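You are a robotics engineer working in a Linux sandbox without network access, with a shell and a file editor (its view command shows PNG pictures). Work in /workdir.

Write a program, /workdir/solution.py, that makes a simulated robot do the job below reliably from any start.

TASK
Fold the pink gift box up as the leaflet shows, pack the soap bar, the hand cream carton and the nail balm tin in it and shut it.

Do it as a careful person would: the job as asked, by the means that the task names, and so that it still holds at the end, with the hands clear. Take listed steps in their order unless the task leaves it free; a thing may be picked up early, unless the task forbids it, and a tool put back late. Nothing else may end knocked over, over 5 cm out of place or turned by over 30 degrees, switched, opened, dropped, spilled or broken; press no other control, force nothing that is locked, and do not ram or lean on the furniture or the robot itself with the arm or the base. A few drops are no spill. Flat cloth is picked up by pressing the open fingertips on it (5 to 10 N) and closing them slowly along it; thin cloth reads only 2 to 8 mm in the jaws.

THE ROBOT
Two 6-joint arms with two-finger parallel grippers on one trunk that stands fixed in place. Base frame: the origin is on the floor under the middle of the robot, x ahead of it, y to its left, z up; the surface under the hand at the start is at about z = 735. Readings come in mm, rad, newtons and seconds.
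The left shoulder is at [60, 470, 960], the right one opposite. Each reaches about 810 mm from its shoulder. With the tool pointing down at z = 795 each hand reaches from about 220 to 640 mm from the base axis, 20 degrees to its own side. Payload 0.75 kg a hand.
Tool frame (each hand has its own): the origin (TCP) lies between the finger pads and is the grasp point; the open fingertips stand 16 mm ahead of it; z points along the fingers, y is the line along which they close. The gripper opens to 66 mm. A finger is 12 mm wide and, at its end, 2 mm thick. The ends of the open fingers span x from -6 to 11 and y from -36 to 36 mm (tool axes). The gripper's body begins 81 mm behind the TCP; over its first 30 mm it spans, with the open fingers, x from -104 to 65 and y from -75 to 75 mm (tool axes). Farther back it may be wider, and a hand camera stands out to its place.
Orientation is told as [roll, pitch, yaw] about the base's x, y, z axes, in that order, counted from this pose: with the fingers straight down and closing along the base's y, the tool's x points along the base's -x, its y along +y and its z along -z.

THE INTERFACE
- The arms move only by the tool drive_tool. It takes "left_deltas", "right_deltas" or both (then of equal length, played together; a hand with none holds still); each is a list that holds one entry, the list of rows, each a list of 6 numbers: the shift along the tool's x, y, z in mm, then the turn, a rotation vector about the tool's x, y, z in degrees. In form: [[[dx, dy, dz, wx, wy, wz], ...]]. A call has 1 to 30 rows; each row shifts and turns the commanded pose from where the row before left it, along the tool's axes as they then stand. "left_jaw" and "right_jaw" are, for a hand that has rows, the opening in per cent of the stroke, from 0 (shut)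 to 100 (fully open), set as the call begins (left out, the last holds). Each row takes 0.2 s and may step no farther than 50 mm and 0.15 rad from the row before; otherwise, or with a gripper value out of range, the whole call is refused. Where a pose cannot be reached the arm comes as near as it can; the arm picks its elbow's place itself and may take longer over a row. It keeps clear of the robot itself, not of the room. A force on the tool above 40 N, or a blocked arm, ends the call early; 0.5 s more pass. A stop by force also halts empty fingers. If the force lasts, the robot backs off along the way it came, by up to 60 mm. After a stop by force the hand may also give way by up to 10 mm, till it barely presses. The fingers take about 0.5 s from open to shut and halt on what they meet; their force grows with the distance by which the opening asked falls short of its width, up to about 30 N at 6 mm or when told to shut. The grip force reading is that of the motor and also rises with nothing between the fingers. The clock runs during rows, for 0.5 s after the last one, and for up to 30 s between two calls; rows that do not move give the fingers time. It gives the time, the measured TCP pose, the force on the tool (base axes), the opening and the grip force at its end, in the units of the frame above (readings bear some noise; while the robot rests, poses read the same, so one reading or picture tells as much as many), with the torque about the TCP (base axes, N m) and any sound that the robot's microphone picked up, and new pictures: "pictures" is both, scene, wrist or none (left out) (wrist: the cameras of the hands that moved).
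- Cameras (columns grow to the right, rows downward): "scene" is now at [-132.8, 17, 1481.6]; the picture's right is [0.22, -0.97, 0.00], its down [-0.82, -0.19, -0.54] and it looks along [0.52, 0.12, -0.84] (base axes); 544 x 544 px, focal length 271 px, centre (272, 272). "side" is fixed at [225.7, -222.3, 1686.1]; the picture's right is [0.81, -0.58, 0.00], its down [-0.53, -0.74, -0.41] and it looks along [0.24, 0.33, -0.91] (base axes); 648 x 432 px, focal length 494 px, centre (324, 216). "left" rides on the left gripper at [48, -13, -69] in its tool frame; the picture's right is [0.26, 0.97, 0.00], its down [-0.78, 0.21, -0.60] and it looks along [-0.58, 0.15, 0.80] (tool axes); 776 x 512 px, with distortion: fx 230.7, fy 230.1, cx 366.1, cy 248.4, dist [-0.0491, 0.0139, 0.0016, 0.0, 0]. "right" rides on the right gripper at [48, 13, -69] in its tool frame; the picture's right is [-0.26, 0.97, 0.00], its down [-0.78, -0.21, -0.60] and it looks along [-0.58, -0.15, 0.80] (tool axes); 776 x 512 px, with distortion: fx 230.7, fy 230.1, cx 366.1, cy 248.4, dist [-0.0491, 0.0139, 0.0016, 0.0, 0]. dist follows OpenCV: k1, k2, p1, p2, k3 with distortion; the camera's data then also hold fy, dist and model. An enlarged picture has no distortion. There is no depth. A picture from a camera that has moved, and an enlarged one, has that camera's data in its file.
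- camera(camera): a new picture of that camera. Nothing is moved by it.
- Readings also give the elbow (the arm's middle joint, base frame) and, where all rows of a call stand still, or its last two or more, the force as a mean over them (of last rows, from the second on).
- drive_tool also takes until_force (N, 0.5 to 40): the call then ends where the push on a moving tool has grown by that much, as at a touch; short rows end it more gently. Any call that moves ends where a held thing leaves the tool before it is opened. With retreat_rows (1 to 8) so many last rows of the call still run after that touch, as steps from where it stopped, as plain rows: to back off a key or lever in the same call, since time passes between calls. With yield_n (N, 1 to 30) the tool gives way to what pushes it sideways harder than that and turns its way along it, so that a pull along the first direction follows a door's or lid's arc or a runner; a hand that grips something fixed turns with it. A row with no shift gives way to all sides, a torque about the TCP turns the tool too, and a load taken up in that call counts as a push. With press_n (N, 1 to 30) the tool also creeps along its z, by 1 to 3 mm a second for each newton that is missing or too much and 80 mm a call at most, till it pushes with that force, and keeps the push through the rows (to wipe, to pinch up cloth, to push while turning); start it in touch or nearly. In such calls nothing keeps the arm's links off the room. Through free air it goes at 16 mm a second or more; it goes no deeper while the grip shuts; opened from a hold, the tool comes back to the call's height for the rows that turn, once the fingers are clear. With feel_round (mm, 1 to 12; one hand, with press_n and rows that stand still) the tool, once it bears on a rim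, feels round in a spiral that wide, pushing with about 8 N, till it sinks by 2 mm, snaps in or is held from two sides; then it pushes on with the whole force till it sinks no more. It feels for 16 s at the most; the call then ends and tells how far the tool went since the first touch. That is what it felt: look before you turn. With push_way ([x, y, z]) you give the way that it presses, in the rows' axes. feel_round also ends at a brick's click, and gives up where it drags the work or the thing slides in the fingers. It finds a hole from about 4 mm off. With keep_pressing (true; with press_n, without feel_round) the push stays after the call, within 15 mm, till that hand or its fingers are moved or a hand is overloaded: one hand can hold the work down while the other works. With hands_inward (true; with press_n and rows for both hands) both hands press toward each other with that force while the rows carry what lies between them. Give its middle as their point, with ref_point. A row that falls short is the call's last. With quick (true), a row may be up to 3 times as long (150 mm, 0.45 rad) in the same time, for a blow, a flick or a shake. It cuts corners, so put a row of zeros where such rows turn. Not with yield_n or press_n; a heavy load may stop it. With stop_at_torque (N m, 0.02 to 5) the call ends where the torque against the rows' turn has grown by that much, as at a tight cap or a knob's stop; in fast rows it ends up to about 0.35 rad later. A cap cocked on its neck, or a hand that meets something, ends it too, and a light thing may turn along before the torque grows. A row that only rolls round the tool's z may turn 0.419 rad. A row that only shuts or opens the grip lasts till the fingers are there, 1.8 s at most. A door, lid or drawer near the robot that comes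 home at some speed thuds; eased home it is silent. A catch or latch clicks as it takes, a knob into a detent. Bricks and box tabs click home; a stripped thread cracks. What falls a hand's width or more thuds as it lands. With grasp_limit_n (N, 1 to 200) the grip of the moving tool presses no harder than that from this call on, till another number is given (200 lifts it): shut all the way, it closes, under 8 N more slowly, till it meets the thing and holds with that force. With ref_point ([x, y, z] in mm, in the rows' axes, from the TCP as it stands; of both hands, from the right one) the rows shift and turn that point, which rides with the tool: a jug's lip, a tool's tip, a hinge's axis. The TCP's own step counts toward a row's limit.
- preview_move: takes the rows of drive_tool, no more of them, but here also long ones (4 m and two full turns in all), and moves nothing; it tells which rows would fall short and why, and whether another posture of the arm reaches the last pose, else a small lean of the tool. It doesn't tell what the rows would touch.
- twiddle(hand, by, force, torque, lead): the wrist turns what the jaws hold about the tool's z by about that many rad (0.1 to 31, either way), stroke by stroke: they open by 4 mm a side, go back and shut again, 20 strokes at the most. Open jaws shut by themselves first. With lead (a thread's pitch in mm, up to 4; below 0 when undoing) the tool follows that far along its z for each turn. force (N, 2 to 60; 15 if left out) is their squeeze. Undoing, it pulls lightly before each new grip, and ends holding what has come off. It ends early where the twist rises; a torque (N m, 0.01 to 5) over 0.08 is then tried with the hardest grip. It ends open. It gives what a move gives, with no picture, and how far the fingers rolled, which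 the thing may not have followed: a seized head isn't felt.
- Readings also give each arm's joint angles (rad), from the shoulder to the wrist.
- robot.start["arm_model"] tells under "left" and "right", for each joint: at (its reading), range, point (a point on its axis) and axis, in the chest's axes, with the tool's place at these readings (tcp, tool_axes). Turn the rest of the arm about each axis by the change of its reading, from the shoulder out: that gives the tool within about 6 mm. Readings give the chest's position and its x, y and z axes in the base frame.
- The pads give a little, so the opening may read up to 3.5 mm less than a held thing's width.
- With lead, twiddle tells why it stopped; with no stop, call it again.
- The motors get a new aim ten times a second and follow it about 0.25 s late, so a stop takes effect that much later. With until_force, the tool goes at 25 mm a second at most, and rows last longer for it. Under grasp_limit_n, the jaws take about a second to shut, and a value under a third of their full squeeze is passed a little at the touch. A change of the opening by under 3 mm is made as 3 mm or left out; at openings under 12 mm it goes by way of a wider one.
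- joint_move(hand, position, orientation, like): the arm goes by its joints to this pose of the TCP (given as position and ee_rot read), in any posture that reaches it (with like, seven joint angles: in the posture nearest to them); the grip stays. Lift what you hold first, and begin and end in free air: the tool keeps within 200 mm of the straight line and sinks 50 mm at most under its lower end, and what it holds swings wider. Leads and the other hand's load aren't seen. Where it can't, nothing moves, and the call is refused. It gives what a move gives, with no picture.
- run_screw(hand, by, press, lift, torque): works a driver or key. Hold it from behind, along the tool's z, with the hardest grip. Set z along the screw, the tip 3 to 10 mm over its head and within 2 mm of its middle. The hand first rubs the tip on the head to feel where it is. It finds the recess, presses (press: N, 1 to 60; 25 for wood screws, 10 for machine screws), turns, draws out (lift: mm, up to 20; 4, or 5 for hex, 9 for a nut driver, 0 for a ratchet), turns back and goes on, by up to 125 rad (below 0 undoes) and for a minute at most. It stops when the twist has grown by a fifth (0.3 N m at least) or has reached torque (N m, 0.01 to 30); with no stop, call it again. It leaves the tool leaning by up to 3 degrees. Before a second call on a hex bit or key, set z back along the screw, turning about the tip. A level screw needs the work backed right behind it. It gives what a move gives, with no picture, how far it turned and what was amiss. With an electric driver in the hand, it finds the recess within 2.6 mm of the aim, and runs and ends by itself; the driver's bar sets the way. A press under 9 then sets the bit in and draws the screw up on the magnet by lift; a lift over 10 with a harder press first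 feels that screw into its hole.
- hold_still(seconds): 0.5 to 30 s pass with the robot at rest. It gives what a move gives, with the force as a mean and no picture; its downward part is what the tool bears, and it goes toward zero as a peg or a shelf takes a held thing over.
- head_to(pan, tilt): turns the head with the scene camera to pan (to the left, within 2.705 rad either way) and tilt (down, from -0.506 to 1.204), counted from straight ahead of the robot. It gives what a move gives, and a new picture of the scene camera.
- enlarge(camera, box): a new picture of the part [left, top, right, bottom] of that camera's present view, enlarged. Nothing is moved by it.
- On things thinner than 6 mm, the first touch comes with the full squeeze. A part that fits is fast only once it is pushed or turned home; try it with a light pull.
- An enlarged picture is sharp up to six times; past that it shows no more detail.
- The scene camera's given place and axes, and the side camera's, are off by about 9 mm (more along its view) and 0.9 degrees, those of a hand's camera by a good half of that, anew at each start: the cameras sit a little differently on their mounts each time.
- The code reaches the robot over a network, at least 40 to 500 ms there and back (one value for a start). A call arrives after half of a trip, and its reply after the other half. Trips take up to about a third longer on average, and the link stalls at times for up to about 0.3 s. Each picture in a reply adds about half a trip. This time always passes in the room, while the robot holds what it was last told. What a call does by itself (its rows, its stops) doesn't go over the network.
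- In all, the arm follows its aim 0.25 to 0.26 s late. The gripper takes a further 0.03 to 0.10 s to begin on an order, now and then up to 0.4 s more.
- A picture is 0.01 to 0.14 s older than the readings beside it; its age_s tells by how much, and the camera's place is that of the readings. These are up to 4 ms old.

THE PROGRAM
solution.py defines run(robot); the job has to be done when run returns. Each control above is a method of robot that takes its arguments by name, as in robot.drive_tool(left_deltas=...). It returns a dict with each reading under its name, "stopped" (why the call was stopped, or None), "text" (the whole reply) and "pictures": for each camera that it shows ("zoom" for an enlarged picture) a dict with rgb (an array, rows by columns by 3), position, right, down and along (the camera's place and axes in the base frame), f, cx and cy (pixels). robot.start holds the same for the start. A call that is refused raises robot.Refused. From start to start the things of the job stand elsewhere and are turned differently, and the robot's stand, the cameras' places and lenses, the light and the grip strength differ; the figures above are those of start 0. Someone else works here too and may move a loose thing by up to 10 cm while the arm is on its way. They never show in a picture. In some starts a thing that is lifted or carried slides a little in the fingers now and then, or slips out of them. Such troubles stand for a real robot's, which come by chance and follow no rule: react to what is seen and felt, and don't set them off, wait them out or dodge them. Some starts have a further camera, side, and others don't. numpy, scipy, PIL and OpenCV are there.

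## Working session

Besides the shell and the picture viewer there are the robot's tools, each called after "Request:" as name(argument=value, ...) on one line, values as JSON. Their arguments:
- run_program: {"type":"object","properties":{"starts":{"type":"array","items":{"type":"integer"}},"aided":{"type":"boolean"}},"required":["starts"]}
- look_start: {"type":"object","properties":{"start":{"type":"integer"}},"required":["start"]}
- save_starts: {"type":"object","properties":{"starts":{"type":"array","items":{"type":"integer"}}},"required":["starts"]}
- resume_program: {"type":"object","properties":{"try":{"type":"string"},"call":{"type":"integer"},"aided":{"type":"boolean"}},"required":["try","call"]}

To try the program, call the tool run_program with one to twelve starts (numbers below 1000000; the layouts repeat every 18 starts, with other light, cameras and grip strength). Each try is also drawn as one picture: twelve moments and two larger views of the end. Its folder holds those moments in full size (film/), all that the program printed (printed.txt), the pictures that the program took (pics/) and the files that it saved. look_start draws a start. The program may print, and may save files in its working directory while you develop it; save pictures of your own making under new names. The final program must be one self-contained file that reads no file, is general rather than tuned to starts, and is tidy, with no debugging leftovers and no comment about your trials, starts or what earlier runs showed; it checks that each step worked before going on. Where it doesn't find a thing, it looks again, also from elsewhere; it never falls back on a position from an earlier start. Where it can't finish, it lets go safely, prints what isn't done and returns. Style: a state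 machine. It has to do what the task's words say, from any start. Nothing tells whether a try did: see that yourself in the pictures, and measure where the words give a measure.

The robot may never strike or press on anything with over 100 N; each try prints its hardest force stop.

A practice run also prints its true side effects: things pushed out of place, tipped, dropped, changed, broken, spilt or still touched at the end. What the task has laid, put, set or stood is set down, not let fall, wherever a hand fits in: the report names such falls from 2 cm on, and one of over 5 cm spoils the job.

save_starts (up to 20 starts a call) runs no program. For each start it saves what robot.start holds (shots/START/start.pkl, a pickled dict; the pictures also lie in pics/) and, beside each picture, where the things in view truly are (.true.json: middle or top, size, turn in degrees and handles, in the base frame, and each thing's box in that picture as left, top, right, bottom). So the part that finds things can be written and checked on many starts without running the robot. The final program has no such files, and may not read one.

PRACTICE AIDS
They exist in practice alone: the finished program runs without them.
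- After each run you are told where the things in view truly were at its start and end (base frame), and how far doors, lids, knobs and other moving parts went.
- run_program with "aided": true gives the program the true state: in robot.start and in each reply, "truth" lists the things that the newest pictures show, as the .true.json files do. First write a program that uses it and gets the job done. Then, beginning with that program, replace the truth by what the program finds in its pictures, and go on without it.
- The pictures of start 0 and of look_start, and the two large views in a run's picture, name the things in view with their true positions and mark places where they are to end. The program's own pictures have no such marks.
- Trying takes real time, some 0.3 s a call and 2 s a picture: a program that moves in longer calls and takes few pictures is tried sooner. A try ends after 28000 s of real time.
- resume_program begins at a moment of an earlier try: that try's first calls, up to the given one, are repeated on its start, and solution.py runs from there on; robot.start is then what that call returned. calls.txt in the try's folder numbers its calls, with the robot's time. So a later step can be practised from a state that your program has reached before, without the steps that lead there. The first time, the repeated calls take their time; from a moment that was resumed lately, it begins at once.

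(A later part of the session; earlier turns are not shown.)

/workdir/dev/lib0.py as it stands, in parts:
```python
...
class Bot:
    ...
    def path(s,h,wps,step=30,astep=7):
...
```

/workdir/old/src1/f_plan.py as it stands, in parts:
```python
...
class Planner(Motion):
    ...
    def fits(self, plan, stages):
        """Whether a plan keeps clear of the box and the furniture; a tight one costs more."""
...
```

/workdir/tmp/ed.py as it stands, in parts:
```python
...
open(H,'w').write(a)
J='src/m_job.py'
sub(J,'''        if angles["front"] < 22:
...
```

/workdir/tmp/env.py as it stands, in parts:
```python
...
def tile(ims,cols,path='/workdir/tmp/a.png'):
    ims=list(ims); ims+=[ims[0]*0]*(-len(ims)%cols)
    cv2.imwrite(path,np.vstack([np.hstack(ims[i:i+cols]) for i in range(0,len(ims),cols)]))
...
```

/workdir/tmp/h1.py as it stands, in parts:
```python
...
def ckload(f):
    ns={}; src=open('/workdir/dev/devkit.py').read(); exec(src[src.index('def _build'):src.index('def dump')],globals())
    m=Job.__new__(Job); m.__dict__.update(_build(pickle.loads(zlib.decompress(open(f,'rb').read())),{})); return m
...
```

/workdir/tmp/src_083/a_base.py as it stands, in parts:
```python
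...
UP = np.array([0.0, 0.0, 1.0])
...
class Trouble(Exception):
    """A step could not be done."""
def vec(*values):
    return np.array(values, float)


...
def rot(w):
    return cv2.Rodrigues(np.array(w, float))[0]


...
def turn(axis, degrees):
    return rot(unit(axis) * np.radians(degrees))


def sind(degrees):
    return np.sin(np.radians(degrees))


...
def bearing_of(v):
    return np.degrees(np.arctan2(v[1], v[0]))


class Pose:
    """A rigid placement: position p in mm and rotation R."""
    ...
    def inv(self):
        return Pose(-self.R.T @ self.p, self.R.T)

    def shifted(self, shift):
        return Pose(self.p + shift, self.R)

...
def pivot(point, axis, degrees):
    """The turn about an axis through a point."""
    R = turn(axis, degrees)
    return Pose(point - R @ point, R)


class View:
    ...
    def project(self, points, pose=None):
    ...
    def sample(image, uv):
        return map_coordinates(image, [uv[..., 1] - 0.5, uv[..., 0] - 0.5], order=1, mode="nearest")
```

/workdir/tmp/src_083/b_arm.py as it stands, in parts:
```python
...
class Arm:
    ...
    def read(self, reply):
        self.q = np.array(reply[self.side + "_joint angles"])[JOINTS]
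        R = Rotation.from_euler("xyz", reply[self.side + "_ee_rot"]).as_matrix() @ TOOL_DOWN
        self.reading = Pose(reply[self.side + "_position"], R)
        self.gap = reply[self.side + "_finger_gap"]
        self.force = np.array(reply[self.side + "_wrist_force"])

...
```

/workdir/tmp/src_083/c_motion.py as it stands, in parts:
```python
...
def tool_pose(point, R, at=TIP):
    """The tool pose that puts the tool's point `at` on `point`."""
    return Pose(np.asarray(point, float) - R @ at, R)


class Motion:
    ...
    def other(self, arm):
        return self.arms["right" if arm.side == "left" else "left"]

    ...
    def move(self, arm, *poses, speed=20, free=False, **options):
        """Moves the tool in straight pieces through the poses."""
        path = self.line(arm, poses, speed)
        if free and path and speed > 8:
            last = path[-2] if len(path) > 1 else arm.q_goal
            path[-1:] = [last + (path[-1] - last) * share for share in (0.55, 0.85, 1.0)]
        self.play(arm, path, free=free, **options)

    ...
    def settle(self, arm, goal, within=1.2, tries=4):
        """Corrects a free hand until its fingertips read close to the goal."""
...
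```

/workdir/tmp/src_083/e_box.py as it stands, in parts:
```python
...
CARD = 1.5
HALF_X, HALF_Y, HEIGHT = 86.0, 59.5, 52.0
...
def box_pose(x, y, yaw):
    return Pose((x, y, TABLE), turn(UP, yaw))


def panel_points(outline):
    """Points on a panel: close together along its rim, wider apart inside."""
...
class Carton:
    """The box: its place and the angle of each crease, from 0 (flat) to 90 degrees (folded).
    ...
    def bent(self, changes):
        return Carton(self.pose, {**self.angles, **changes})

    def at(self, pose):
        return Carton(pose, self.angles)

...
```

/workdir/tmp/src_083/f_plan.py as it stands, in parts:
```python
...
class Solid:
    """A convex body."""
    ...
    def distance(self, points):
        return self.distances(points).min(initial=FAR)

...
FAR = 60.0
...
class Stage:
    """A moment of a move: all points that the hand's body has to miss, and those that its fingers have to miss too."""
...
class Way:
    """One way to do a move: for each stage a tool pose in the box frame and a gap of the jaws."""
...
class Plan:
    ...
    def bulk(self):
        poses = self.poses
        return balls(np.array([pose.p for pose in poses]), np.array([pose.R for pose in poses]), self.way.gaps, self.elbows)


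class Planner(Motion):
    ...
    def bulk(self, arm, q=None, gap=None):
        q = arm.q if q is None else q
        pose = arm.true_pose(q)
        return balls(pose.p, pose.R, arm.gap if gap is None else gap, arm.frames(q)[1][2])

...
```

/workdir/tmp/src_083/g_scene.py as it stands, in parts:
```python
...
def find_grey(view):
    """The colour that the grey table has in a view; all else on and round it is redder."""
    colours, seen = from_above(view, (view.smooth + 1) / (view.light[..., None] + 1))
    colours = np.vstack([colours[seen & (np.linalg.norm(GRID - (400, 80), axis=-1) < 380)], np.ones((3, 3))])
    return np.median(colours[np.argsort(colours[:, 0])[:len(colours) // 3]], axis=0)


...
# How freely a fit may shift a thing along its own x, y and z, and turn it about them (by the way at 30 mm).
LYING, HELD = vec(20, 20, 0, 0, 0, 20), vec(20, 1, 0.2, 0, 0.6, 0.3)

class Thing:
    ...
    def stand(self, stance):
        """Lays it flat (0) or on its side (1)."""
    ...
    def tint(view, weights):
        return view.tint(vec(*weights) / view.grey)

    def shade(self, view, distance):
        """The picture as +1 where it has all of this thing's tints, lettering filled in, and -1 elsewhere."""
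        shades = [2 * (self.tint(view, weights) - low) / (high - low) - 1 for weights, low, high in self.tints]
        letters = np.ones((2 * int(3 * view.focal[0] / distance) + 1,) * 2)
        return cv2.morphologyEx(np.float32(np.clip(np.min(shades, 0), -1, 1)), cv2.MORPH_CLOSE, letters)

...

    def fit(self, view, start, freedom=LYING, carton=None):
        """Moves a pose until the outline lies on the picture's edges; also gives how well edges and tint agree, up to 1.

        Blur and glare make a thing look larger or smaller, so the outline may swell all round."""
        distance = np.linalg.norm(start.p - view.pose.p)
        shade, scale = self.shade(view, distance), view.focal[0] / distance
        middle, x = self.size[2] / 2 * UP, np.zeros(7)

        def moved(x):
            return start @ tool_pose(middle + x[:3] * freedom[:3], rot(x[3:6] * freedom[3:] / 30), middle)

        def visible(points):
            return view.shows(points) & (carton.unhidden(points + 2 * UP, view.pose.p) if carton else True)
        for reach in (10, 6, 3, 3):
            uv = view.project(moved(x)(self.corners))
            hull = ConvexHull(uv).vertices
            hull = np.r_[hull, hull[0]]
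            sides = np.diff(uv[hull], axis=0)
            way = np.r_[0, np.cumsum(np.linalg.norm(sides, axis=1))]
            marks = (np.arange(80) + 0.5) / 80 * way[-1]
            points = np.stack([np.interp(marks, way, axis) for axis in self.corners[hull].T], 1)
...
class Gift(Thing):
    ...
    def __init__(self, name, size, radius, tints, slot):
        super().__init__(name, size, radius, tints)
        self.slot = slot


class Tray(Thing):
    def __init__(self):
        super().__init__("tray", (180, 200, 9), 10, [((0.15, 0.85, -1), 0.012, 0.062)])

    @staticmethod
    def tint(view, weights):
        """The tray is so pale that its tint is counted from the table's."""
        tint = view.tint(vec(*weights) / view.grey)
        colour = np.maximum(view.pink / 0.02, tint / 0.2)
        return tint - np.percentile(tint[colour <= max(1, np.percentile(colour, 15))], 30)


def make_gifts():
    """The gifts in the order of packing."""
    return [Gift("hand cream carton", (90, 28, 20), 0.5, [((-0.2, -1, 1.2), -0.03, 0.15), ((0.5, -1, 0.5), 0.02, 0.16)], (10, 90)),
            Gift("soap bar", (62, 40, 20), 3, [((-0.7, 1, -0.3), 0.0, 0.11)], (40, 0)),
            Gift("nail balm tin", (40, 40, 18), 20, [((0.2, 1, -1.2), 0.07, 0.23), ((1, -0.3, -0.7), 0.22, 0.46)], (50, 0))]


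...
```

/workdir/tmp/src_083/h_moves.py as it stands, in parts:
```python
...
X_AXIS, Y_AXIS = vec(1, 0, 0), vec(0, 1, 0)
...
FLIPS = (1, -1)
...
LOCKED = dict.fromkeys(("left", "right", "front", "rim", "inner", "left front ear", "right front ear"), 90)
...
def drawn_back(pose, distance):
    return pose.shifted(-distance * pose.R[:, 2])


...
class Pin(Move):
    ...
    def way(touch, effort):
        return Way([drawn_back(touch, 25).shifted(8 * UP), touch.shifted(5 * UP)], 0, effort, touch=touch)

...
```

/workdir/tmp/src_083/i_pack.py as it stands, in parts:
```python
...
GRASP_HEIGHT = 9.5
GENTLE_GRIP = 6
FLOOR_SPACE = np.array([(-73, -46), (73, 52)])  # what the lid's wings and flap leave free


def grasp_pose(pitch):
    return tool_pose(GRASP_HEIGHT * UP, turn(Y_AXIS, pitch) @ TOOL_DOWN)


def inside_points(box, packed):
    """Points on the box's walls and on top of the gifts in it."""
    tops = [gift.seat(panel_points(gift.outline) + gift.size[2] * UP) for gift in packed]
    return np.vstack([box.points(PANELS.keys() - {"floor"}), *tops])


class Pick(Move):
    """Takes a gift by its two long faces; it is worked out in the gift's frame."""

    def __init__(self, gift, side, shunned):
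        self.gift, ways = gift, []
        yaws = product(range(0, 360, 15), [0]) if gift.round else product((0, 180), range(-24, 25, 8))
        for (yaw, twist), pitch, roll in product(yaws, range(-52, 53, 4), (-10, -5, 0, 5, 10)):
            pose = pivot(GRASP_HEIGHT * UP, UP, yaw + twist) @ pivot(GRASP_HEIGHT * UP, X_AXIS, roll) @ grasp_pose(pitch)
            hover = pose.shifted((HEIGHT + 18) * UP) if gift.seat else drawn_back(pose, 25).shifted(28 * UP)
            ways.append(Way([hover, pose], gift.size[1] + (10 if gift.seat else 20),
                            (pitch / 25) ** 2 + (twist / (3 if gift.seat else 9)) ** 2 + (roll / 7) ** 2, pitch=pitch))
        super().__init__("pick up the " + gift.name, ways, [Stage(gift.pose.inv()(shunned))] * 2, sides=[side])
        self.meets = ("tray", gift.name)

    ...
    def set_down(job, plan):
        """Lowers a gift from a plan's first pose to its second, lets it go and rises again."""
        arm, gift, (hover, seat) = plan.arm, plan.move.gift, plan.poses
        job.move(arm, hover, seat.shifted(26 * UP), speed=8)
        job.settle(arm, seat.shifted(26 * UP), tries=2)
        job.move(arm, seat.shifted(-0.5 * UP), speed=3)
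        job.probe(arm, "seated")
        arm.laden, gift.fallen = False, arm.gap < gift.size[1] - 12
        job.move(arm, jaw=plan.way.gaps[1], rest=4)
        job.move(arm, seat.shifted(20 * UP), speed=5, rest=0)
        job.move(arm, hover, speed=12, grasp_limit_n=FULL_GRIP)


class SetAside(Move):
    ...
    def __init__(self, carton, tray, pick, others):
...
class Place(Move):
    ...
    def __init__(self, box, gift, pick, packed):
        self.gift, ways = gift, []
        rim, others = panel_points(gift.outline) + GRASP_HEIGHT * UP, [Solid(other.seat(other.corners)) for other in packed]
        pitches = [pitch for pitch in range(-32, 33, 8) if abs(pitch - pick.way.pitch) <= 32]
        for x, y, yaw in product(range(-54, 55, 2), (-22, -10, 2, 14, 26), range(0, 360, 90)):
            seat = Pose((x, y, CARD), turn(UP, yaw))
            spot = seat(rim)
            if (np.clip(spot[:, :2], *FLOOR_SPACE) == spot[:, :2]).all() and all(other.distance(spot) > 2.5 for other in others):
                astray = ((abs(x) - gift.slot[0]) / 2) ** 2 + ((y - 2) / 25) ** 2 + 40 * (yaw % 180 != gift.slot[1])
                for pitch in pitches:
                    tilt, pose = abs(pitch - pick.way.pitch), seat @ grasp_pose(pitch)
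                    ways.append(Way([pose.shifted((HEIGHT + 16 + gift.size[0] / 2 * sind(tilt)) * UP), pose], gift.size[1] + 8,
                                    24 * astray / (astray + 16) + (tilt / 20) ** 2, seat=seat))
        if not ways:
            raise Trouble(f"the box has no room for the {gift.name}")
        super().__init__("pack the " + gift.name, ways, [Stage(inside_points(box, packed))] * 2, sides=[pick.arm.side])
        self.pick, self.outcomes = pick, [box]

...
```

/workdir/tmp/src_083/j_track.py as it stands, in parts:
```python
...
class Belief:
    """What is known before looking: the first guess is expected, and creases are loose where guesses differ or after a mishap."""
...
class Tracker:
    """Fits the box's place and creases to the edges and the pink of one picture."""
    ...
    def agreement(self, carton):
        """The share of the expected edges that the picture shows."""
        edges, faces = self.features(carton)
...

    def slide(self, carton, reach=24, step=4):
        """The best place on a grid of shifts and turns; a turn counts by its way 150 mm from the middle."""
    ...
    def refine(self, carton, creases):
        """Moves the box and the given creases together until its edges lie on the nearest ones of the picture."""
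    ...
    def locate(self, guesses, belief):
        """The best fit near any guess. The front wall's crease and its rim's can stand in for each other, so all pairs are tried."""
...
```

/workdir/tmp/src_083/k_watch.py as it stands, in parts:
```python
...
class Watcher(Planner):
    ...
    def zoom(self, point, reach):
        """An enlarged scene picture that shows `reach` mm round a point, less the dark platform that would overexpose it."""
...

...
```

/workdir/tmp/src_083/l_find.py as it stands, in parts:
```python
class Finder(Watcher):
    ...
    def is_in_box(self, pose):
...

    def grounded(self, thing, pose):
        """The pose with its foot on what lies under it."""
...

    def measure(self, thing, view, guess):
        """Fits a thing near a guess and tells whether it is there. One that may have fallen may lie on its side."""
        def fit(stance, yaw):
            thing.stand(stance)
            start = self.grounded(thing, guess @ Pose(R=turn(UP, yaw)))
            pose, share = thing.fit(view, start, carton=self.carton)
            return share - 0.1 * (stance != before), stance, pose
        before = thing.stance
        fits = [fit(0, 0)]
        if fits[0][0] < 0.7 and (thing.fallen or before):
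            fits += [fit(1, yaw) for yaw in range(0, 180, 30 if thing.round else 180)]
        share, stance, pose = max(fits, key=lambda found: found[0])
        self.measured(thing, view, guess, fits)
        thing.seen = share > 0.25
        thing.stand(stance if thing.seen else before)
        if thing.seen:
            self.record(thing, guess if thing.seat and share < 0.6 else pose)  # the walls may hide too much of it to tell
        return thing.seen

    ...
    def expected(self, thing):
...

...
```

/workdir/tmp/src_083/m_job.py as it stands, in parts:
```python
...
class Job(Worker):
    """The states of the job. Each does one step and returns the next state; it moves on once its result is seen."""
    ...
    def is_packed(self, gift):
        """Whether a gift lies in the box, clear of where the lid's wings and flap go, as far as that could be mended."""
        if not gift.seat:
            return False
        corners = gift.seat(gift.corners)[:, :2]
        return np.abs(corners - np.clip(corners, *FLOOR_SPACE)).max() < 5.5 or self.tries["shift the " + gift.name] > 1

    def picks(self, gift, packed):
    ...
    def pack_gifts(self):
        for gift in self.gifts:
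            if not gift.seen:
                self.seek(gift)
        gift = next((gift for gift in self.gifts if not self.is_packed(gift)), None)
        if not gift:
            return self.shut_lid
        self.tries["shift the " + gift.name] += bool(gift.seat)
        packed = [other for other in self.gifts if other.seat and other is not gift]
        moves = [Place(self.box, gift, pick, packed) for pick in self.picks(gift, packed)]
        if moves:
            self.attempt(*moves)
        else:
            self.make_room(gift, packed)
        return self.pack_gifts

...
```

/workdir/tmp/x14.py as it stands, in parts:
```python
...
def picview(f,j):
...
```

```bash
cd /workdir; cat > tmp/ed84.py <<'EOF'
import sys; sys.path.insert(0,'dev'); from sub import sub
g='src/g_scene.py'
sub(g,'''    def fit(self, view, start, freedom=LYING, carton=None):
        """Moves a pose until the outline lies on the picture's edges; also gives how well edges and tint agree, up to 1.

        Blur and glare make a thing look larger or smaller, so the outline may swell all round."""
''','''    def fit(self, view, start, freedom=LYING, carton=None, tilt=0):
        """Moves a pose until the outline lies on the picture's edges; also gives how well edges and tint agree, up to 1.

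        Blur and glare make a thing look larger or smaller, so the outline may swell all round. A tilt props one end up."""
''')
sub(g,'''        middle, x = self.size[2] / 2 * UP, np.zeros(7)

        def moved(x):
            return start @ tool_pose(middle + x[:3] * freedom[:3], rot(x[3:6] * freedom[3:] / 30), middle)
''','''        middle, x = self.size[2] / 2 * UP, np.zeros(7)
        propped = pivot(middle, Y_AXIS, tilt)
        propped = propped.shifted(-propped(self.corners)[:, 2].min() * UP)

        def moved(x):
            return start @ tool_pose(middle + x[:3] * freedom[:3], rot(x[3:6] * freedom[3:] / 30), middle) @ propped
''')
sub(g,'''        self.slot = slot
''','''        self.slot = slot

    def astray(self, seat):
        """What it costs that a seat is off the slot."""
        off = ((abs(seat.p[0]) - self.slot[0]) / 2) ** 2 + ((seat.p[1] - 2) / 25) ** 2 \\
            + 40 * sind(bearing_of(seat.R[:, 0]) - self.slot[1]) ** 2
        return 24 * off / (off + 16)
''')
l='src/l_find.py'
sub(l,'''        """Fits a thing near a guess and tells whether it is there. One that may have fallen may lie on its side."""
        def fit(stance, yaw):
            thing.stand(stance)
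            start = self.grounded(thing, guess @ Pose(R=turn(UP, yaw)))
            pose, share = thing.fit(view, start, carton=self.carton)
            return share - 0.1 * (stance != before), stance, pose
''','''        """Fits a thing near a guess and tells whether it is there.

        One that may have fallen may lie on its side, and one in the box may lean on a wall."""
        def fit(stance, yaw, tilt=0):
            thing.stand(stance)
            start = self.grounded(thing, guess) @ Pose(R=turn(UP, yaw))
            pose, share = thing.fit(view, start, carton=self.carton, tilt=tilt)
            return share - 0.1 * (stance != before or tilt != 0), stance, pose
''')
sub(l,'''        share, stance, pose = max(fits''','''        if fits[0][0] < 0.7 and self.is_in_box(guess) and not thing.round:
            fits += [fit(0, 0, sign * tilt) for sign, tilt in product(FLIPS, range(18, 59, 8))]
        share, stance, pose = max(fits''')
EOF
python3 tmp/ed84.py; grep -n "^FLIPS\|^def pivot\|^def bearing_of" -A3 src/*.py; cat tmp/env.py | head -30; grep -n "def measured" -A8 dev/devkit.py; grep -n "def look" -A28 src/k_watch.py; grep -n "def peer" -A14 src/k_watch.py
```

```text
src/a_base.py:77:def bearing_of(v):
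src/a_base.py-78-    return np.degrees(np.arctan2(v[1], v[0]))
src/a_base.py-79-
src/a_base.py-80-
--
src/a_base.py:107:def pivot(point, axis, degrees):
src/a_base.py-108-    """The turn about an axis through a point."""
src/a_base.py-109-    R = turn(axis, degrees)
src/a_base.py-110-    return Pose(point - R @ point, R)
--
src/h_moves.py:8:FLIPS = (1, -1)
src/h_moves.py-9-DWELL = 8.0
src/h_moves.py-10-LOCKED = dict.fromkeys(("left", "right", "front", "rim", "inner", "left front ear", "right front ear"), 90)
src/h_moves.py-11-FULL_GRIP = 200
import sys,glob; sys.path.insert(0,'/workdir/tmp')
from truth import *
from viz import load,rect
for f in sorted(glob.glob('/workdir/src/[a-z]_*.py')): exec(compile(open(f).read(),f,'exec'))
np.set_printoptions(suppress=True,linewidth=200,precision=1)
POSES=np.load('/workdir/tmp/poses.npy')
def tpose(i): p=POSES[i%18]; return box_pose(p[0],p[1],np.degrees(p[2]))
def xyy(p): return np.r_[p.p[:2],np.degrees(np.arctan2(p.R[1,0],p.R[0,0]))]
def tile(ims,cols,path='/workdir/tmp/a.png'):
    ims=list(ims); ims+=[ims[0]*0]*(-len(ims)%cols)
    cv2.imwrite(path,np.vstack([np.hstack(ims[i:i+cols]) for i in range(0,len(ims),cols)]))
def kept(f):
    d=pickle.load(open(f,'rb')); R=d['R']
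    v=View(dict(rgb=cv2.imdecode(d['png'],1),f=d['focal'][0],fy=d['focal'][1],cx=d['centre'][0],cy=d['centre'][1],dist=d['dist'],right=R[:,0],down=R[:,1],along=R[:,2],position=d['p'])); return v,d['extra']
def draw_layout(l,polys=(),tag=''):
    b=l['brink']; im=np.where(b[...,None]>0,255,(120,170,220)).astype(np.uint8)[::-1,::-1]; im=cv2.resize(im,None,fx=1.2,fy=1.2,interpolation=0).copy()
    def px(P): P=np.asarray(P); return np.c_[(800-P[:,1])*0.3,(1000-P[:,0])*0.3].astype(np.int32)
    def poly(P,c): cv2.polylines(im,[px(P)],True,c,1)
    poly([(190,-700),(190,700)],(0,0,0)); poly(box_pose(*l['box'])(np.c_[OUTLINE,0*OUTLINE[:,0]]),(0,0,255))
    poly(box_pose(*l['easel'])([(-210,0,0),(210,0,0),(210,193,0),(-210,193,0)]),(90,90,90))
    for g in make_gifts()+[Tray()]: poly(box_pose(*l['things'][g.name])(g.corners[:20]),(0,140,0))
    for P,c in polys: poly(P,c)
    for y in (-200,0,200,400): cv2.circle(im,tuple(px([(190,y)])[0]),2+2*(y==0),(0,0,0),-1)
    im=im[60:275,45:375].copy(); cv2.putText(im,str(tag),(300,15),0,0.5,(255,0,0),1); im[0]=im[:,0]=0; return im
104:    def measured(s,g,view,guess,fits):
105-        t=truth_of(s.robot.last).get(g.name); M=s.M or Pose(); hand=view.size[0]>600
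106-        if s.M: s.shot(view,'gift',name_=g.name,guess=(guess.p,guess.R),stance=g.stance,laden=any(a.laden for a in s.arms.values()))
107-        sh,st,p=max(fits,key=lambda f:f[0])
108-        say('     hand' if hand else '     scene',g.name[:4],*['%.2f'%f[0] for f in fits[:2]],*(['in box',xyy(s.carton.pose.inv()@p)] if s.is_in_box(p) else []),*(['moved',(guess.inv()@p).p] if hand else []),
109-            *(['err',p((0,0,g.size[2]/2))-M(t['centre']),0 if g.round else (xyy(p)[2]-xyy(M)[2]-t['yaw']+90)%180-90,t['tilt']] if t else []))
110-def drive(j,state,stop=None,most=22):
111-    count={}; trouble=None
112-    while state and state.__name__!=stop:
68:    def look(self):
69-        """Finds the box again: as the last move should have left it or as it was, else moved away, bent or rocked by mishap."""
70-        guesses = self.guesses or [self.carton]
71-        floor, back = (guesses[0].angles[name] for name in ("floor", "back"))
72-        rocked = [guesses[0].bent({"floor": 0 if floor else back})] if back > 25 else []
73-        for reach, mishap in ((0, False), (380, False), (0, True), (480, True)):
74-            belief, starts = Belief(guesses, mishap), guesses + rocked * mishap
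75-            if reach:
76-                tracker = self.tracker(guesses[0], reach)
77-                starts = sorted((tracker.refine(tracker.slide(start, reach / 3, reach / 48), []) for start in starts),
78-                                key=tracker.score, reverse=True)
79-            tracker = self.tracker(starts[0])
80-            best = tracker.locate(starts, belief)
81-            self.seen(tracker, best, guesses)
82-            if tracker.agreement(best) > 0.6:
83-                self.carton, self.guesses = best, []
84-                return
85-        raise Trouble("the box can't be made out")
86-
87-    def sight_blank(self, view):
88-        """A camera's pose in the frame of the flat blank with its weight, or None."""
89-        best, most = None, 60
90-        for box, wide in ((self.carton.pose, ()), (self.carton.pose, (30, 20)), (find_blank(view)[0], (30, 20))):
91-            pose, weight, count = fit_flat(view, box, wide + (12, 6, 3, 3)) if box else (None, None, 0)
92-            if count > most and np.linalg.norm((self.carton.pose @ box.inv() @ pose).p - view.pose.p) < 40:
93-                best, most = (box.inv() @ pose, weight), count
94-        self.say([most])
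95-        return best
96-
58:    def peer(self, arm, point, reach):
59-        """An enlarged picture of a hand camera that shows `reach` mm round a point."""
60-        pose = arm.camera_pose()
61-        return View(self.enlarged(arm.side, arm.lens.window(point, reach, pose)), pose, arm.lens.grey)
62-
63-    def tracker(self, carton, reach=250):
64-        points = carton.points()
65-        middle = np.maximum((points.min(0) + points.max(0)) / 2, (DECK_FRONT + 160, -np.inf, 0))
66-        return Tracker(self.zoom(middle, reach), [self.bulk(arm) for arm in self.arms.values()])
67-
68-    def look(self):
69-        """Finds the box again: as the last move should have left it or as it was, else moved away, bent or rocked by mishap."""
70-        guesses = self.guesses or [self.carton]
71-        floor, back = (guesses[0].angles[name] for name in ("floor", "back"))
72-        rocked = [guesses[0].bent({"floor": 0 if floor else back})] if back > 25 else []
```

```bash
cd /workdir; cat > tmp/x21.py <<'EOF'
from x14 import *
j=ckload('/workdir/runs/077_start103/ck_surveyed_51.pkl'); bulk=[j.bulk(a) for a in j.arms.values()]
D='/workdir/runs/083_start114/pics/'
j.head_error=Pose()
first=sorted(glob.glob(D+'*zoom.png'),key=lambda f:int(f.split('/')[-1].split('_')[0]))[0]
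j.head.grey=find_grey(picview(first,j)); print(j.head.grey)
base=Carton(box_pose(340,130,-63)).bent({**LOCKED,'left back ear':87,'right back ear':87,'back':35,'left wing':95,'right wing':95,'flap':60})
def look(n,base):
    t=Tracker(picview(D+f'{n}_zoom.png',j),[]or bulk)
    gs=[t.refine(t.slide(base.at(base.pose@Pose(R=turn(UP,a))),120,8),[]) for a in(-24,-12,0,12,24)]; g=max(gs,key=t.score)
    b=t.locate([g],Belief([g],False)); print(n,xyy(b.pose),'%.2f'%t.agreement(b)); return b
ims=[]
def show(s,g,view,guess,fits):
    sh,st,p=max(fits,key=lambda f:f[0]); print(g.name[:4],*['%.2f'%f[0] for f in fits],xyy(s.carton.pose.inv()@p),round(np.degrees(np.arcsin(p.R[2,0]))))
    im=view.rgb[...,::-1].copy(); uv=view.project(p(g.corners)).astype(np.int32)
    for h in(uv[:20],uv[20:]): cv2.polylines(im,[h],True,(0,255,0),1)
    ims.append(cv2.resize(im,(320,320),interpolation=cv2.INTER_AREA))
Job.measured=show
g=make_gifts()[0]
j.carton=look(910,base); g.seat=Pose((10,2,CARD),turn(UP,90))
for n,l in((912,0),(913,0),(915,0),(922,920),(924,0),(930,928),(991,989),(1004,1002)):
    if l: j.carton=look(l,j.carton)
    j.measure(g,picview(D+f'{n}_zoom.png',j),j.expected(g)); print('   ->',g.seen,xyy(g.seat),g.seat.R[2,0].round(2))
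tile(ims,4)
EOF
time python3 tmp/x21.py
```

```text
[1. 1. 1.]
910 [353.6  64.  -59. ] 0.72
hand 0.15 0.21 0.28 0.44 0.51 0.10 -0.08 0.04 0.08 0.08 0.05 -0.01 0.00 [  7.8 -30.   89.2] -42
   -> True [10.  2. 90.] 0.0
hand 0.19 0.21 0.27 0.45 0.35 0.10 -0.08 0.11 0.10 0.08 0.06 -0.00 -0.01 [  7.2 -21.5  96. ] -34
   -> True [10.  2. 90.] 0.0
hand 0.00 -0.10 -0.10 -0.10 -0.06 -0.02 -0.09 -0.10 -0.10 -0.10 -0.10 -0.10 -0.10 [10.  2. 90.] 0
   -> False [10.  2. 90.] 0.0
920 [353.6  64.1 -59.1] 0.71
hand 0.18 0.20 0.27 0.46 0.23 0.10 -0.05 0.05 0.07 0.08 0.02 -0.01 -0.04 [  7.4 -21.7  95.8] -34
   -> True [10.  2. 90.] 0.0
hand 0.00 -0.10 -0.10 -0.10 -0.04 -0.09 -0.01 -0.10 -0.10 -0.10 -0.10 -0.10 -0.09 [10.  2. 90.] 0
   -> False [10.  2. 90.] 0.0
928 [353.6  64.1 -59.1] 0.72
hand 0.20 0.20 0.29 0.46 0.23 0.09 -0.03 0.04 0.10 0.11 0.05 -0.02 -0.03 [  7.4 -21.6  95.9] -34
   -> True [10.  2. 90.] 0.0
989 [326.8  -3.5 -28. ] 0.63
hand 0.22 0.19 0.13 0.09 0.01 -0.09 -0.09 -0.04 -0.05 -0.05 -0.05 -0.06 -0.06 [  8.    0.5 127.4] 0
   -> False [10.  2. 90.] 0.0
1002 [352.5  61.7 -43.3] 0.69
hand 0.09 0.10 0.08 0.17 -0.08 -0.09 -0.10 0.07 0.06 -0.03 -0.04 -0.04 -0.04 [  7.4 -22.7  93.8] -34
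   -> False [10.  2. 90.] 0.0
real	0m57.886s
user	0m48.779s
sys	0m4.185s
```

View /workdir/tmp/a.png

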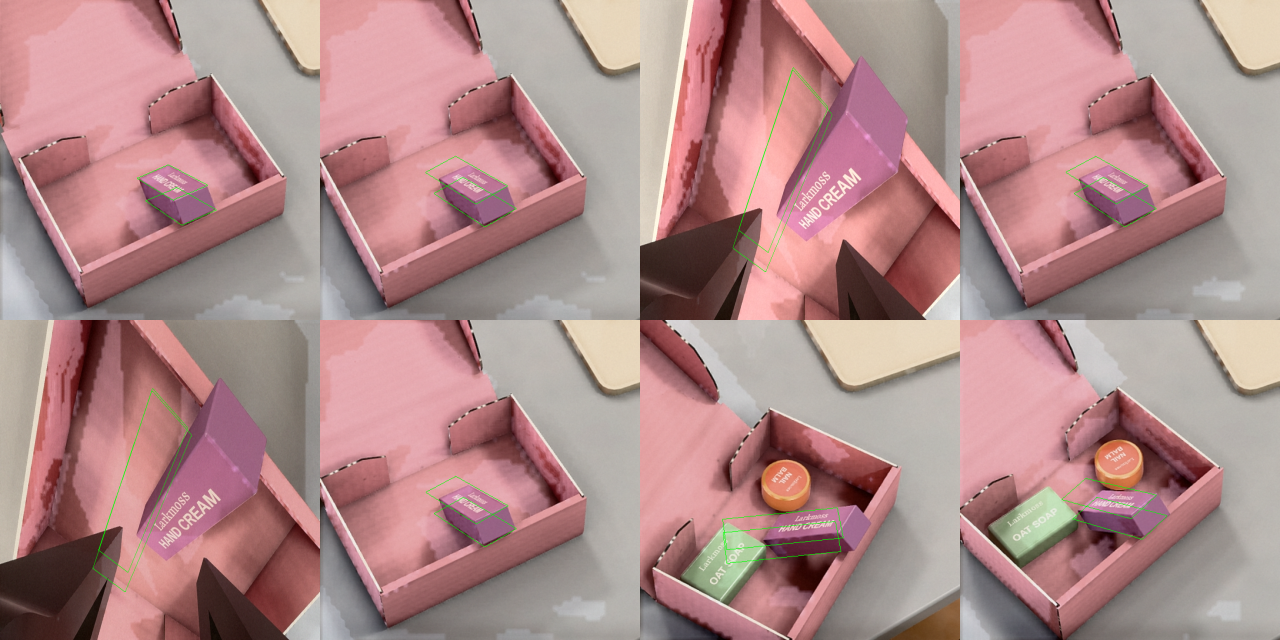

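```bash
cd /workdir; sed -n '/^class View/,/^def /p' src/a_base.py | grep -n "def \|\"\"\"" ; sed -n '/^class View/,/^def /p' src/a_base.py | grep -A8 "def rays\|def ray\|def cast\|def ground"; grep -n "def unhidden" -A16 src/e_box.py; grep -n "def from_above" -A8 src/g_scene.py
```

```text
2:    """A picture with its lens, its place (axes: right, down, along) and the colour that grey has in it."""
4:    def __init__(self, picture, pose=None, grey=1.0):
16:    def tint(self, weights):
17:        """A difference of the colour channels, apart from brightness."""
20:    def project(self, points, pose=None):
33:    def shows(self, points, pose=None, margin=2):
40:    def window(self, point, reach, pose):
41:        """The part of the picture that shows `reach` mm round a point."""
48:    def sample(image, uv):
106:    def unhidden(self, points, eye):
107-        """Which points no panel hides from an eye."""
108-        seen = np.ones(len(points), bool)
109-        for name, sides in PANEL_EDGES.items():
110-            back = self.frame(name).inv()
111-            local, source = back(points), back(eye)
112-            hits = local[:, :2] + (source - local)[:, :2] * (local[:, 2:] / (local[:, 2:] - source[2]))
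113-            seen &= (local[:, 2] * np.sign(source[2]) > -0.5) | (hits @ sides[:, :2].T + sides[:, 2] > 1.5).any(1)
114-        return seen
115-
116-
117-def fit_flat(view, box, radii):
118-    """The camera's pose from the flat blank's outline: pose, weight matrix, number of edge points met."""
119-    flat, directions = outline_samples(OUTLINE)
120-    points = box(np.c_[flat, np.full(len(flat), CARD)])
121-    onward = points + np.c_[directions, np.zeros(len(flat))] @ box.R.T
122-    x = np.zeros(6)
9:def from_above(view, image, height=0.0):
10-    """An image laid out on the table's grid, and where the view shows the table unhidden by the robot."""
11-    points = np.dstack([GRID, np.full(GRID.shape[:2], TABLE + height)])
12-    uv = (view.project(points) - 0.5).astype(np.float32)
13-    light = cv2.remap(view.light, uv, None, cv2.INTER_LINEAR)
14-    share = min(1, (DECK - TABLE) / (view.pose.p[2] - TABLE))
15-    seen = view.shows(points) & (GRID[..., 0] + share * (view.pose.p[0] - GRID[..., 0]) > DECK_FRONT)
16-    seen &= cv2.erode(light, np.ones((3, 3))) > 0.33 * np.percentile(view.light, 75)
17-    return cv2.remap(image, uv, None, cv2.INTER_LINEAR), seen
```

```bash
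cd /workdir; cat > tmp/ed85.py <<'EOF'
import sys; sys.path.insert(0,'dev'); from sub import sub
g='src/g_scene.py'
sub(g,'''        propped = pivot(middle, Y_AXIS, tilt)
        propped = propped.shifted(-propped(self.corners)[:, 2].min() * UP)

        def moved(x):
            return start @ tool_pose(middle + x[:3] * freedom[:3], rot(x[3:6] * freedom[3:] / 30), middle) @ propped
''','''
        def moved(x):
            pose = tool_pose(middle + x[:3] * freedom[:3], rot(x[3:6] * freedom[3:] / 30) @ turn(Y_AXIS, tilt), middle)
            return start @ (self.landed(pose) if tilt else pose)
''')
sub(g,'''    def fit(self, view, start, freedom''','''    def landed(self, pose):
        return pose.shifted(-pose(self.corners)[:, 2].min() * UP)

    def fit_propped(self, view, guess, carton, tilt):
        """Fits it with one end propped up, starting from the middle of its tint."""
        middle = guess(self.landed(Pose(R=turn(Y_AXIS, tilt)))(self.size[2] / 2 * UP))
        steps = np.array(list(product(range(-72, 73, 3), range(-72, 73, 3), [0])))
        tinted = view.sample(self.shade(view, np.linalg.norm(middle - view.pose.p)), view.project(middle + steps)) > 0
        return self.fit(view, guess.shifted(steps[tinted].sum(0) / max(1, tinted.sum())), PROPPED, carton, tilt)

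    def fit(self, view, start, freedom''')
sub(g," A tilt props one end up.","")
sub(g,"LYING, HELD = vec(20, 20, 0, 0, 0, 20), vec(20, 1, 0.2, 0, 0.6, 0.3)","LYING, PROPPED, HELD = vec(20, 20, 0, 0, 0, 20), vec(20, 20, 0, 0, 5, 20), vec(20, 1, 0.2, 0, 0.6, 0.3)")
l='src/l_find.py'
s=open(l).read(); a=s.index('        def fit(stance, yaw, tilt=0):'); b=s.index('        share, stance, pose = max(fits')
s=s[:a]+'''        def fit(stance, yaw, tilt=0):
            thing.stand(stance)
            start = self.grounded(thing, guess) @ Pose(R=turn(UP, yaw))
            pose, share = thing.fit_propped(view, start, self.carton, tilt) if tilt else thing.fit(view, start, carton=self.carton)
            return share - 0.1 * (stance != before or tilt != 0), stance, pose
        before = thing.stance
        fits = [fit(0, 0)]
        if fits[0][0] < 0.7 and (thing.fallen or before):
            fits += [fit(1, yaw) for yaw in range(0, 180, 30 if thing.round else 180)]
        if fits[0][0] < 0.6 and self.is_in_box(guess) and not thing.round:
            fits += [fit(0, yaw, tilt) for yaw, tilt in product((-20, 20), (-45, -25, 25, 45))]
'''+s[b:]
open(l,'w').write(s)
EOF
python3 tmp/ed85.py; time python3 tmp/x21.py
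```

```text
[1. 1. 1.]
910 [353.6  64.  -59. ] 0.72
hand 0.15 -0.05 -0.05 -0.05 0.79 0.14 0.15 0.80 0.80 [  8.4 -30.6  88.7] -42
   -> True [  8.4 -30.6  88.7] -0.67
hand 0.37 -0.06 -0.05 -0.06 0.74 0.17 0.09 0.83 0.83 [  8.3 -30.5  88.7] -42
   -> True [  8.3 -30.5  88.7] -0.67
hand 0.02 0.26 0.65 0.39 0.89 0.05 0.08 0.35 0.41 [-10.1 -29.4  90.2] -43
   -> True [-10.1 -29.4  90.2] -0.68
920 [353.6  64.1 -59.1] 0.71
hand 0.00 -0.06 -0.07 -0.06 0.79 0.10 0.15 0.81 0.80 [  8.4 -30.6  88.7] -42
   -> True [  8.4 -30.6  88.7] -0.67
hand 0.02 0.23 0.65 0.88 0.71 0.03 0.08 0.88 0.39 [-10.3 -29.8  90.9] -43
   -> True [-10.3 -29.8  90.9] -0.69
928 [353.6  64.1 -59.1] 0.72
hand 0.01 0.03 0.02 -0.09 0.79 0.15 0.15 0.83 0.81 [  8.4 -30.6  88.7] -42
   -> True [  8.4 -30.6  88.7] -0.67
989 [326.8  -3.5 -28. ] 0.63
hand 0.15 -0.08 0.30 0.75 0.76 0.34 0.43 0.79 0.78 [  7.3 -35.1  88.8] -46
   -> True [  7.3 -35.1  88.8] -0.72
1002 [352.5  61.7 -43.3] 0.69
hand 0.23 -0.07 0.00 0.11 0.74 0.13 0.21 0.77 0.47 [  7.  -35.3  89.4] -45
   -> True [  7.  -35.3  89.4] -0.71
real	1m2.131s
user	0m51.781s
sys	0m4.659s
```

View /workdir/tmp/a.png

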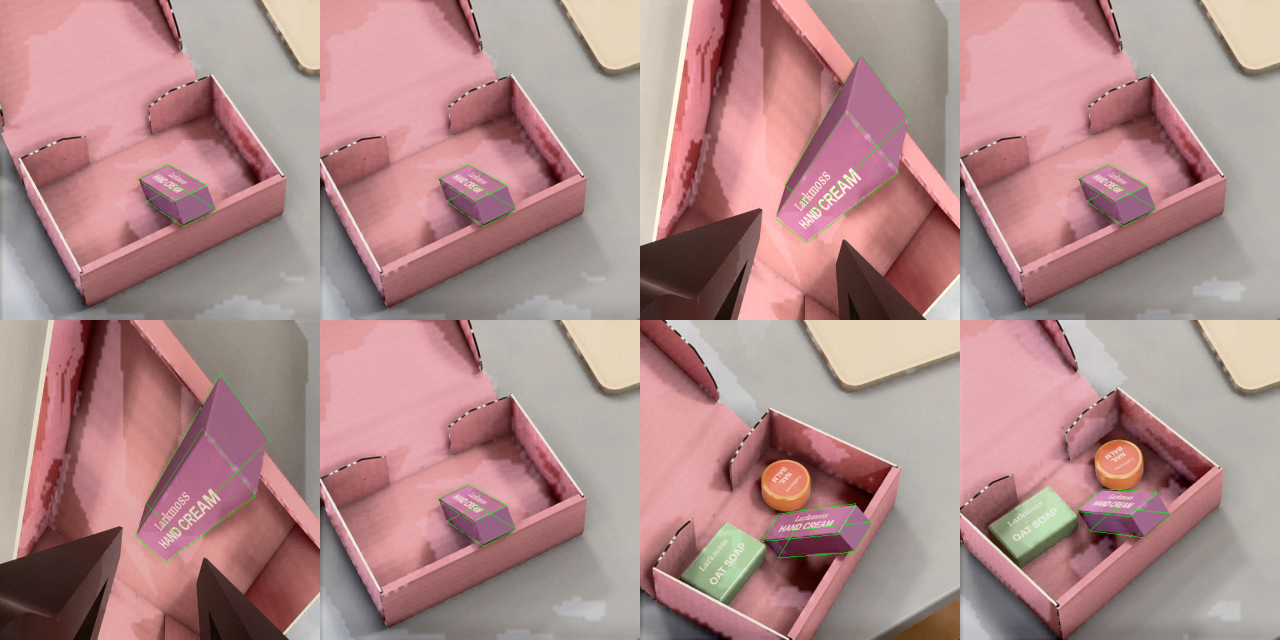

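```bash
cd /workdir; cat > tmp/ed86.py <<'EOF'
import sys; sys.path.insert(0,'dev'); from sub import sub
p='src/i_pack.py'
sub(p,"FLOOR_SPACE = np.array([(-73, -46), (73, 52)])  # what the lid's wings and flap leave free\n",
"FREE_SPACE = np.array([(-73, -46, 0), (73, 52, 42)])  # what the lid, its wings and its flap leave free\nWAY_IN = vec(0, 11, CARD)  # far from the front wall, toward the gap between the back ears\n")
sub(p,'''class Pick(Move):''','''def overreach(gift, seat):
    corners = seat(gift.corners)
    return np.abs(corners - np.clip(corners, *FREE_SPACE)).max()


def free_seats(gift, packed):
    """The poses on the box's floor that have room for a gift, each with its cost."""
    body, others = panel_points(gift.outline) + GRASP_HEIGHT * UP, [Solid(other.seat(other.corners)) for other in packed]
    for x, y, yaw in product(range(-58, 59, 2), (-22, -10, 2, 14, 26), range(0, 360, 90)):
        seat = Pose((x, y, CARD), turn(UP, yaw))
        over, gap = overreach(gift, seat), min((other.distance(seat(body)) for other in others), default=FAR)
        if over < 4.5 and gap > 0.5:
            yield seat, gift.astray(seat) + over ** 2 / 2 + 2 * max(0, 3.5 - gap) ** 2


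class Pick(Move):''')
sub(p,"hover = pose.shifted((HEIGHT + 18) * UP) if gift.seat else drawn_back(pose, 25).shifted(28 * UP)","hover = pose.shifted((HEIGHT + 18) * UP @ gift.pose.R) if gift.seat else drawn_back(pose, 25).shifted(28 * UP)")
sub(p,'''        """Lowers a gift from a plan's first pose to its second, lets it go and rises again."""
        arm, gift, (hover, seat) = plan.arm, plan.move.gift, plan.poses
        job.move(arm, hover, seat.shifted(26 * UP), speed=8)
        job.settle(arm, seat.shifted(26 * UP), tries=2)
''','''        """Lowers a gift from a plan's first pose to its last, lets it go and rises again."""
        arm, gift, (hover, *detour, seat) = plan.arm, plan.move.gift, plan.poses
        halt = seat.shifted((12 if detour else 26) * UP)
        job.move(arm, hover, *detour, halt, speed=8)
        job.settle(arm, halt, tries=2)
''')
s=open(p).read(); a=s.index('        rim, others = panel_points'); b=s.index('        self.pick, self.outcomes = pick, [box]')
s=s[:a]+'''        pitches = [pitch for pitch in range(-32, 33, 8) if abs(pitch - pick.way.pitch) <= 32]
        for (seat, cost), pitch in product(free_seats(gift, packed), pitches):
            tilt, pose = abs(pitch - pick.way.pitch), seat @ grasp_pose(pitch)
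            high = (HEIGHT + 16 + gift.size[0] / 2 * sind(tilt)) * UP
            shifts = [high] if packed else [WAY_IN - seat.p + high, WAY_IN - seat.p + 18 * UP]
            ways.append(Way([*map(pose.shifted, shifts), pose], gift.size[1] + 8, cost + (tilt / 20) ** 2, seat=seat))
        if not ways:
            raise Trouble(f"the box has no room for the {gift.name}")
        stages = [Stage(inside_points(box, packed))] * len(ways[0].poses)
        super().__init__("pack the " + gift.name, ways, stages, sides=[pick.arm.side])
'''+s[b:]
open(p,'w').write(s)
m='src/m_job.py'
sub(m,'''        """Whether a gift lies in the box, clear of where the lid's wings and flap go, as far as that could be mended."""
        if not gift.seat:
            return False
        corners = gift.seat(gift.corners)[:, :2]
        return np.abs(corners - np.clip(corners, *FLOOR_SPACE)).max() < 5.5 or self.tries["shift the " + gift.name] > 1
''','''        """Whether a gift lies in the box, clear of where the lid's wings and flap go, as far as that could be mended."""
        return bool(gift.seat) and (overreach(gift, gift.seat) < 5.5 or self.tries["shift the " + gift.name] > 2)

    def beside(self, gift):
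        return [other for other in self.gifts if other.seat and other is not gift]
''')
sub(m,'''        self.tries["shift the " + gift.name] += bool(gift.seat)
        packed = [other for other in self.gifts if other.seat and other is not gift]
''','''        if not any(free_seats(gift, self.beside(gift))):
            gift = max(self.beside(gift), key=lambda other: other.astray(other.seat))
        self.tries["shift the " + gift.name] += bool(gift.seat)
        packed = self.beside(gift)
''')
EOF
python3 tmp/ed86.py; grep -n FLOOR_SPACE src/*.py dev/*.py tmp/dry*.py; cat dry.sh; cat tmp/x19.py; python3 drysum.py > tmp/dry_before.txt; cat tmp/dry_before.txt | cut -c1-200
```

```text
#!/bin/bash
export OMP_NUM_THREADS=1 OPENBLAS_NUM_THREADS=1
echo ${@:-$(seq 0 17)} | tr ' ' '\n' | xargs -P2 -I{} timeout 900 python3 /workdir/dev/fake.py {}
import sys; L=sys.argv[1]; sys.argv=['x',L]
src=open('/workdir/dev/fake.py').read().replace("if __name__=='__main__':","if 0:"); exec(src)
Dry.report=lambda s,plans:print('  ',plans[0].move.what,plans[0].arm.side,round(plans[0].cost+plans[0].tightness,1),*( [xyy(plans[0].way.seat)] if hasattr(plans[0].way,'seat') else []),end=';')
SetAside.perform=lambda s,j,p,f=SetAside.perform:(print('ASIDE',s.gift.name,xyy(j.tray.pose.inv()@s.gift.pose),xyy(j.tray.pose.inv()@p.way.spot),round(p.cost,1),end=';'),f(s,j,p))
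for near in(2,1):
    j=make(); j.carton=j.carton.bent({**LOCKED,'left back ear':87,'right back ear':87,'back':35,'left wing':95,'right wing':95,'flap':62})
    c,o=j.gifts[0],j.gifts[near]
    c.pose=c.pose.shifted(c.pose.R[:,0]*(c.pose.inv()(o.pose.p)[0]))
    d=unit((o.pose.p-c.pose.p)*(1,1,0))
    while o.solid().distance(c.solid().edge_points(2))>3: c.pose=c.pose.shifted(d)
    j.find_things(); st=j.pack_gifts; print(L,'near',o.name,end=': ')
    try:
        for _ in range(8):
            st=st()
            if st!=j.pack_gifts: break
    except Trouble as e: print('TROUBLE',e)
    print()
0 fr4 fr4 fl15 [363,76,-60] fl0 fl1 flbe1 frfe2 flfe3 frbeinf [315,108,-44] frbe1 rfwinf [363,76,-60] rfw3 bfwt7 rfwi1 fbw3 flw4 flwinf [315,76,-44] flw0 frw4 frw5 ff2 ff3 sbu1 phcc1 psb8 [315,44,-60]
1 fl0 fl0 fr6 fr5 flbe1 frfe2 flfe4 frbeinf [339,108,-44] frbe2 rfwinf [363,108,-76] rfw2 bfwt8 [363,12,-44] bfwt1 rfwi2 fbw2 flw4 flwinf [363,108,-44] flw1 frw9 [291,172,-60] frw1 frw3 ff2 ff4 sbu1 p
2 fr2 fr4 fl7 [339,44,-76] fl0 fl1 frfe1 flbe2 frbe3 flfe3 rfwinf [363,12,-44] rfw3 bfwt1 rfwi2 fbw2 flw4 flwinf [267,44,-60] flw1 frw10 [267,108,-60] frw2 frw3 ff2 ff4 sbuinf [315,12,-76] sbu0 phcc0 
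3 fr1 fr1 fl6 fl10 [339,44,-76] fl1 frfe1 flbe2 frbe3 flfe3 rfwinf [363,12,-44] rfw3 bfwt1 rfwi2 fbw2 flw4 flwinf [315,44,-44] flw0 frw7 [339,12,4] frw2 frw3 ff1 ff3 sbu2 phcc0 psb0 pnbt0 slinf [339,1
4 fl13 fl13 frinf [339,140,-76] fr2 fr2 frfe2 flbe1 flfe5 frbe9 [315,76,-28] frbe1 rfwinf [363,76,-60] rfw3 bfwt7 rfwi1 fbw3 flw4 flwinf [315,76,-44] flw0 frw4 frw5 ff2 ff3 sbu1 phcc1 psb6 pnbt3 sl5 D
5 fl1 fr2 fl3 fr4 frfe1 flbe1 frbe4 flfe5 rfwinf [363,44,-76] rfw3 bfwt4 rfwi1 fbwinf [315,44,-60] fbw2 flw1 flw5 frwinf [291,76,-44] frw3 frw4 ff2 ff3 sbu17 [339,44,-76] sbu0 phcc1 psb2 pnbt0 slinf [
6 fr3 fr5 fl6 fl5 flbe1 frfe1 flfeinf [387,76,-60] flfe1 frbeinf [315,108,-44] frbe1 rfwinf [387,76,-60] rfw3 bfwtinf [363,12,-44] bfwt1 rfwi2 fbw2 flw4 flwinf [339,76,-44] flw0 frw7 [267,140,-60] frw
7 fr2 fr3 fl15 [363,204,-44] fl1 fl0 flbe1 frbe1 flfeinf [363,204,-12] flfe1 frfe2 rfw3 bfwtinf [315,44,-12] bfwt2 rfwi4 fbw4 frw5 frw5 flwinf [339,204,-28] flw1 flw2 ff2 ff4 sbu1 phcc0 psb3 pnbtinf [
8 fl14 fl14 fr5 [339,300,-92] fr1 fr1 flbe6 flfe8 [363,204,-60] frbe1 flfe5 frfeinf [315,300,4] frfe2 rfwinf [339,236,-28] rfw2 bfwtinf [291,76,4] bfwt4 rfwi4 fbw5 frw4 flwinf [315,236,-60] flw0 flw0 
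9 fl0 fl1 fr3 fr3 flbe1 frfe1 flfe8 [387,76,-28] flfe1 frbe3 rfw3 bfwtinf [363,12,-44] bfwt1 rfwi1 fbw2 flw4 flwinf [339,76,-44] flw0 frw7 [291,108,-44] frw2 frw4 ff2 ff3 sbu17 [363,76,-60] sbu0 phcc2
10 fr1 fr1 fl1 fl1 flbe1 frfe1 flfe4 frbe5 rfw5 bfwt2 rfwi2 fbw3 flwinf [363,-20,-28] flw0 flw2 frwinf [363,-20,4] frw1 frw3 ff1 ff3 sbu3 phcc0 psb1 pnbt0 slinf [363,-20,-28] sl5 DONE 447 1132.4 17.1
11 fr2 fr2 fl10 [363,140,-44] fl0 fl0 flbe1 frbe2 flfe10 [363,140,-12] flfe1 frfe6 rfw4 bfwtinf [315,44,-12] bfwt2 rfwi4 fbw4 frw5 frw5 flwinf [339,140,-28] flw0 flw2 ff2 ff3 sbu1 phccinf [315,76,4] p
12 fr4 fr4 flinf [363,108,-44] fl0 fl0 flbe1 frbe3 frfe7 [339,108,-60] frfe2 flfeinf [363,172,-12] flfe1 rfw4 bfwtinf [315,44,-12] bfwt2 rfwi4 fbw4 frw5 frw5 flwinf [267,172,-60] flw0 flw2 ff2 ff4 sbu
13 phcc0 psbinf psb1 pnbt0 phcc17 phcc1 psb0 pnbt1 SEAT [50.  2. -0.]
14 fl5 fl7 fr24 [315,-20,-92] fr1 fr2 frbe1 flbe1 flfe2 frfeinf [339,-20,-92] frfe1 rfw18 [363,12,-124] rfw3 bfwt2 rfwi2 fbw4 flwinf [267,44,-60] flw0 flw1 frw10 [291,44,-140] frw0 frw5 ff1 ff3 sbu24 
15 fl1 fl1 fr2 fr3 flbe1 frbe1 flfeinf [387,172,-60] flfe1 frfeinf [363,236,-12] frfe2 rfw2 bfwtinf [411,204,-108] bfwt5 rfwi5 fbwinf [339,236,-44] fbw2 flw0 flw0 frw4 frw6 ff2 ff4 sbu0 phccinf [339,1
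16 fr2 fr2 fl15 [339,268,-76] fl1 fl1 flbe5 flfe11 [387,204,-60] flfe1 frbe2 frfeinf [339,268,4] frfe1 rfw2 bfwtinf [315,108,20] bfwt6 rfwi4 fbw12 [315,268,-60] fbw2 flw0 flw0 frw1 frw3 ff2 ff4 sbu0 p
17 fr3 fr3 fl6 fl5 flbe1 frbe1 flfeinf [363,140,-12] flfe1 frfe6 rfw4 bfwtinf [315,44,-12] bfwt2 rfwi4 fbw4 frw5 frw5 flwinf [315,140,-44] flw0 flw2 ff2 ff4 sbu1 phcc1 psbinf [315,76,-76] psb2 pnbt0 s
grep: tmp/dry*.py: No such file or directory
```

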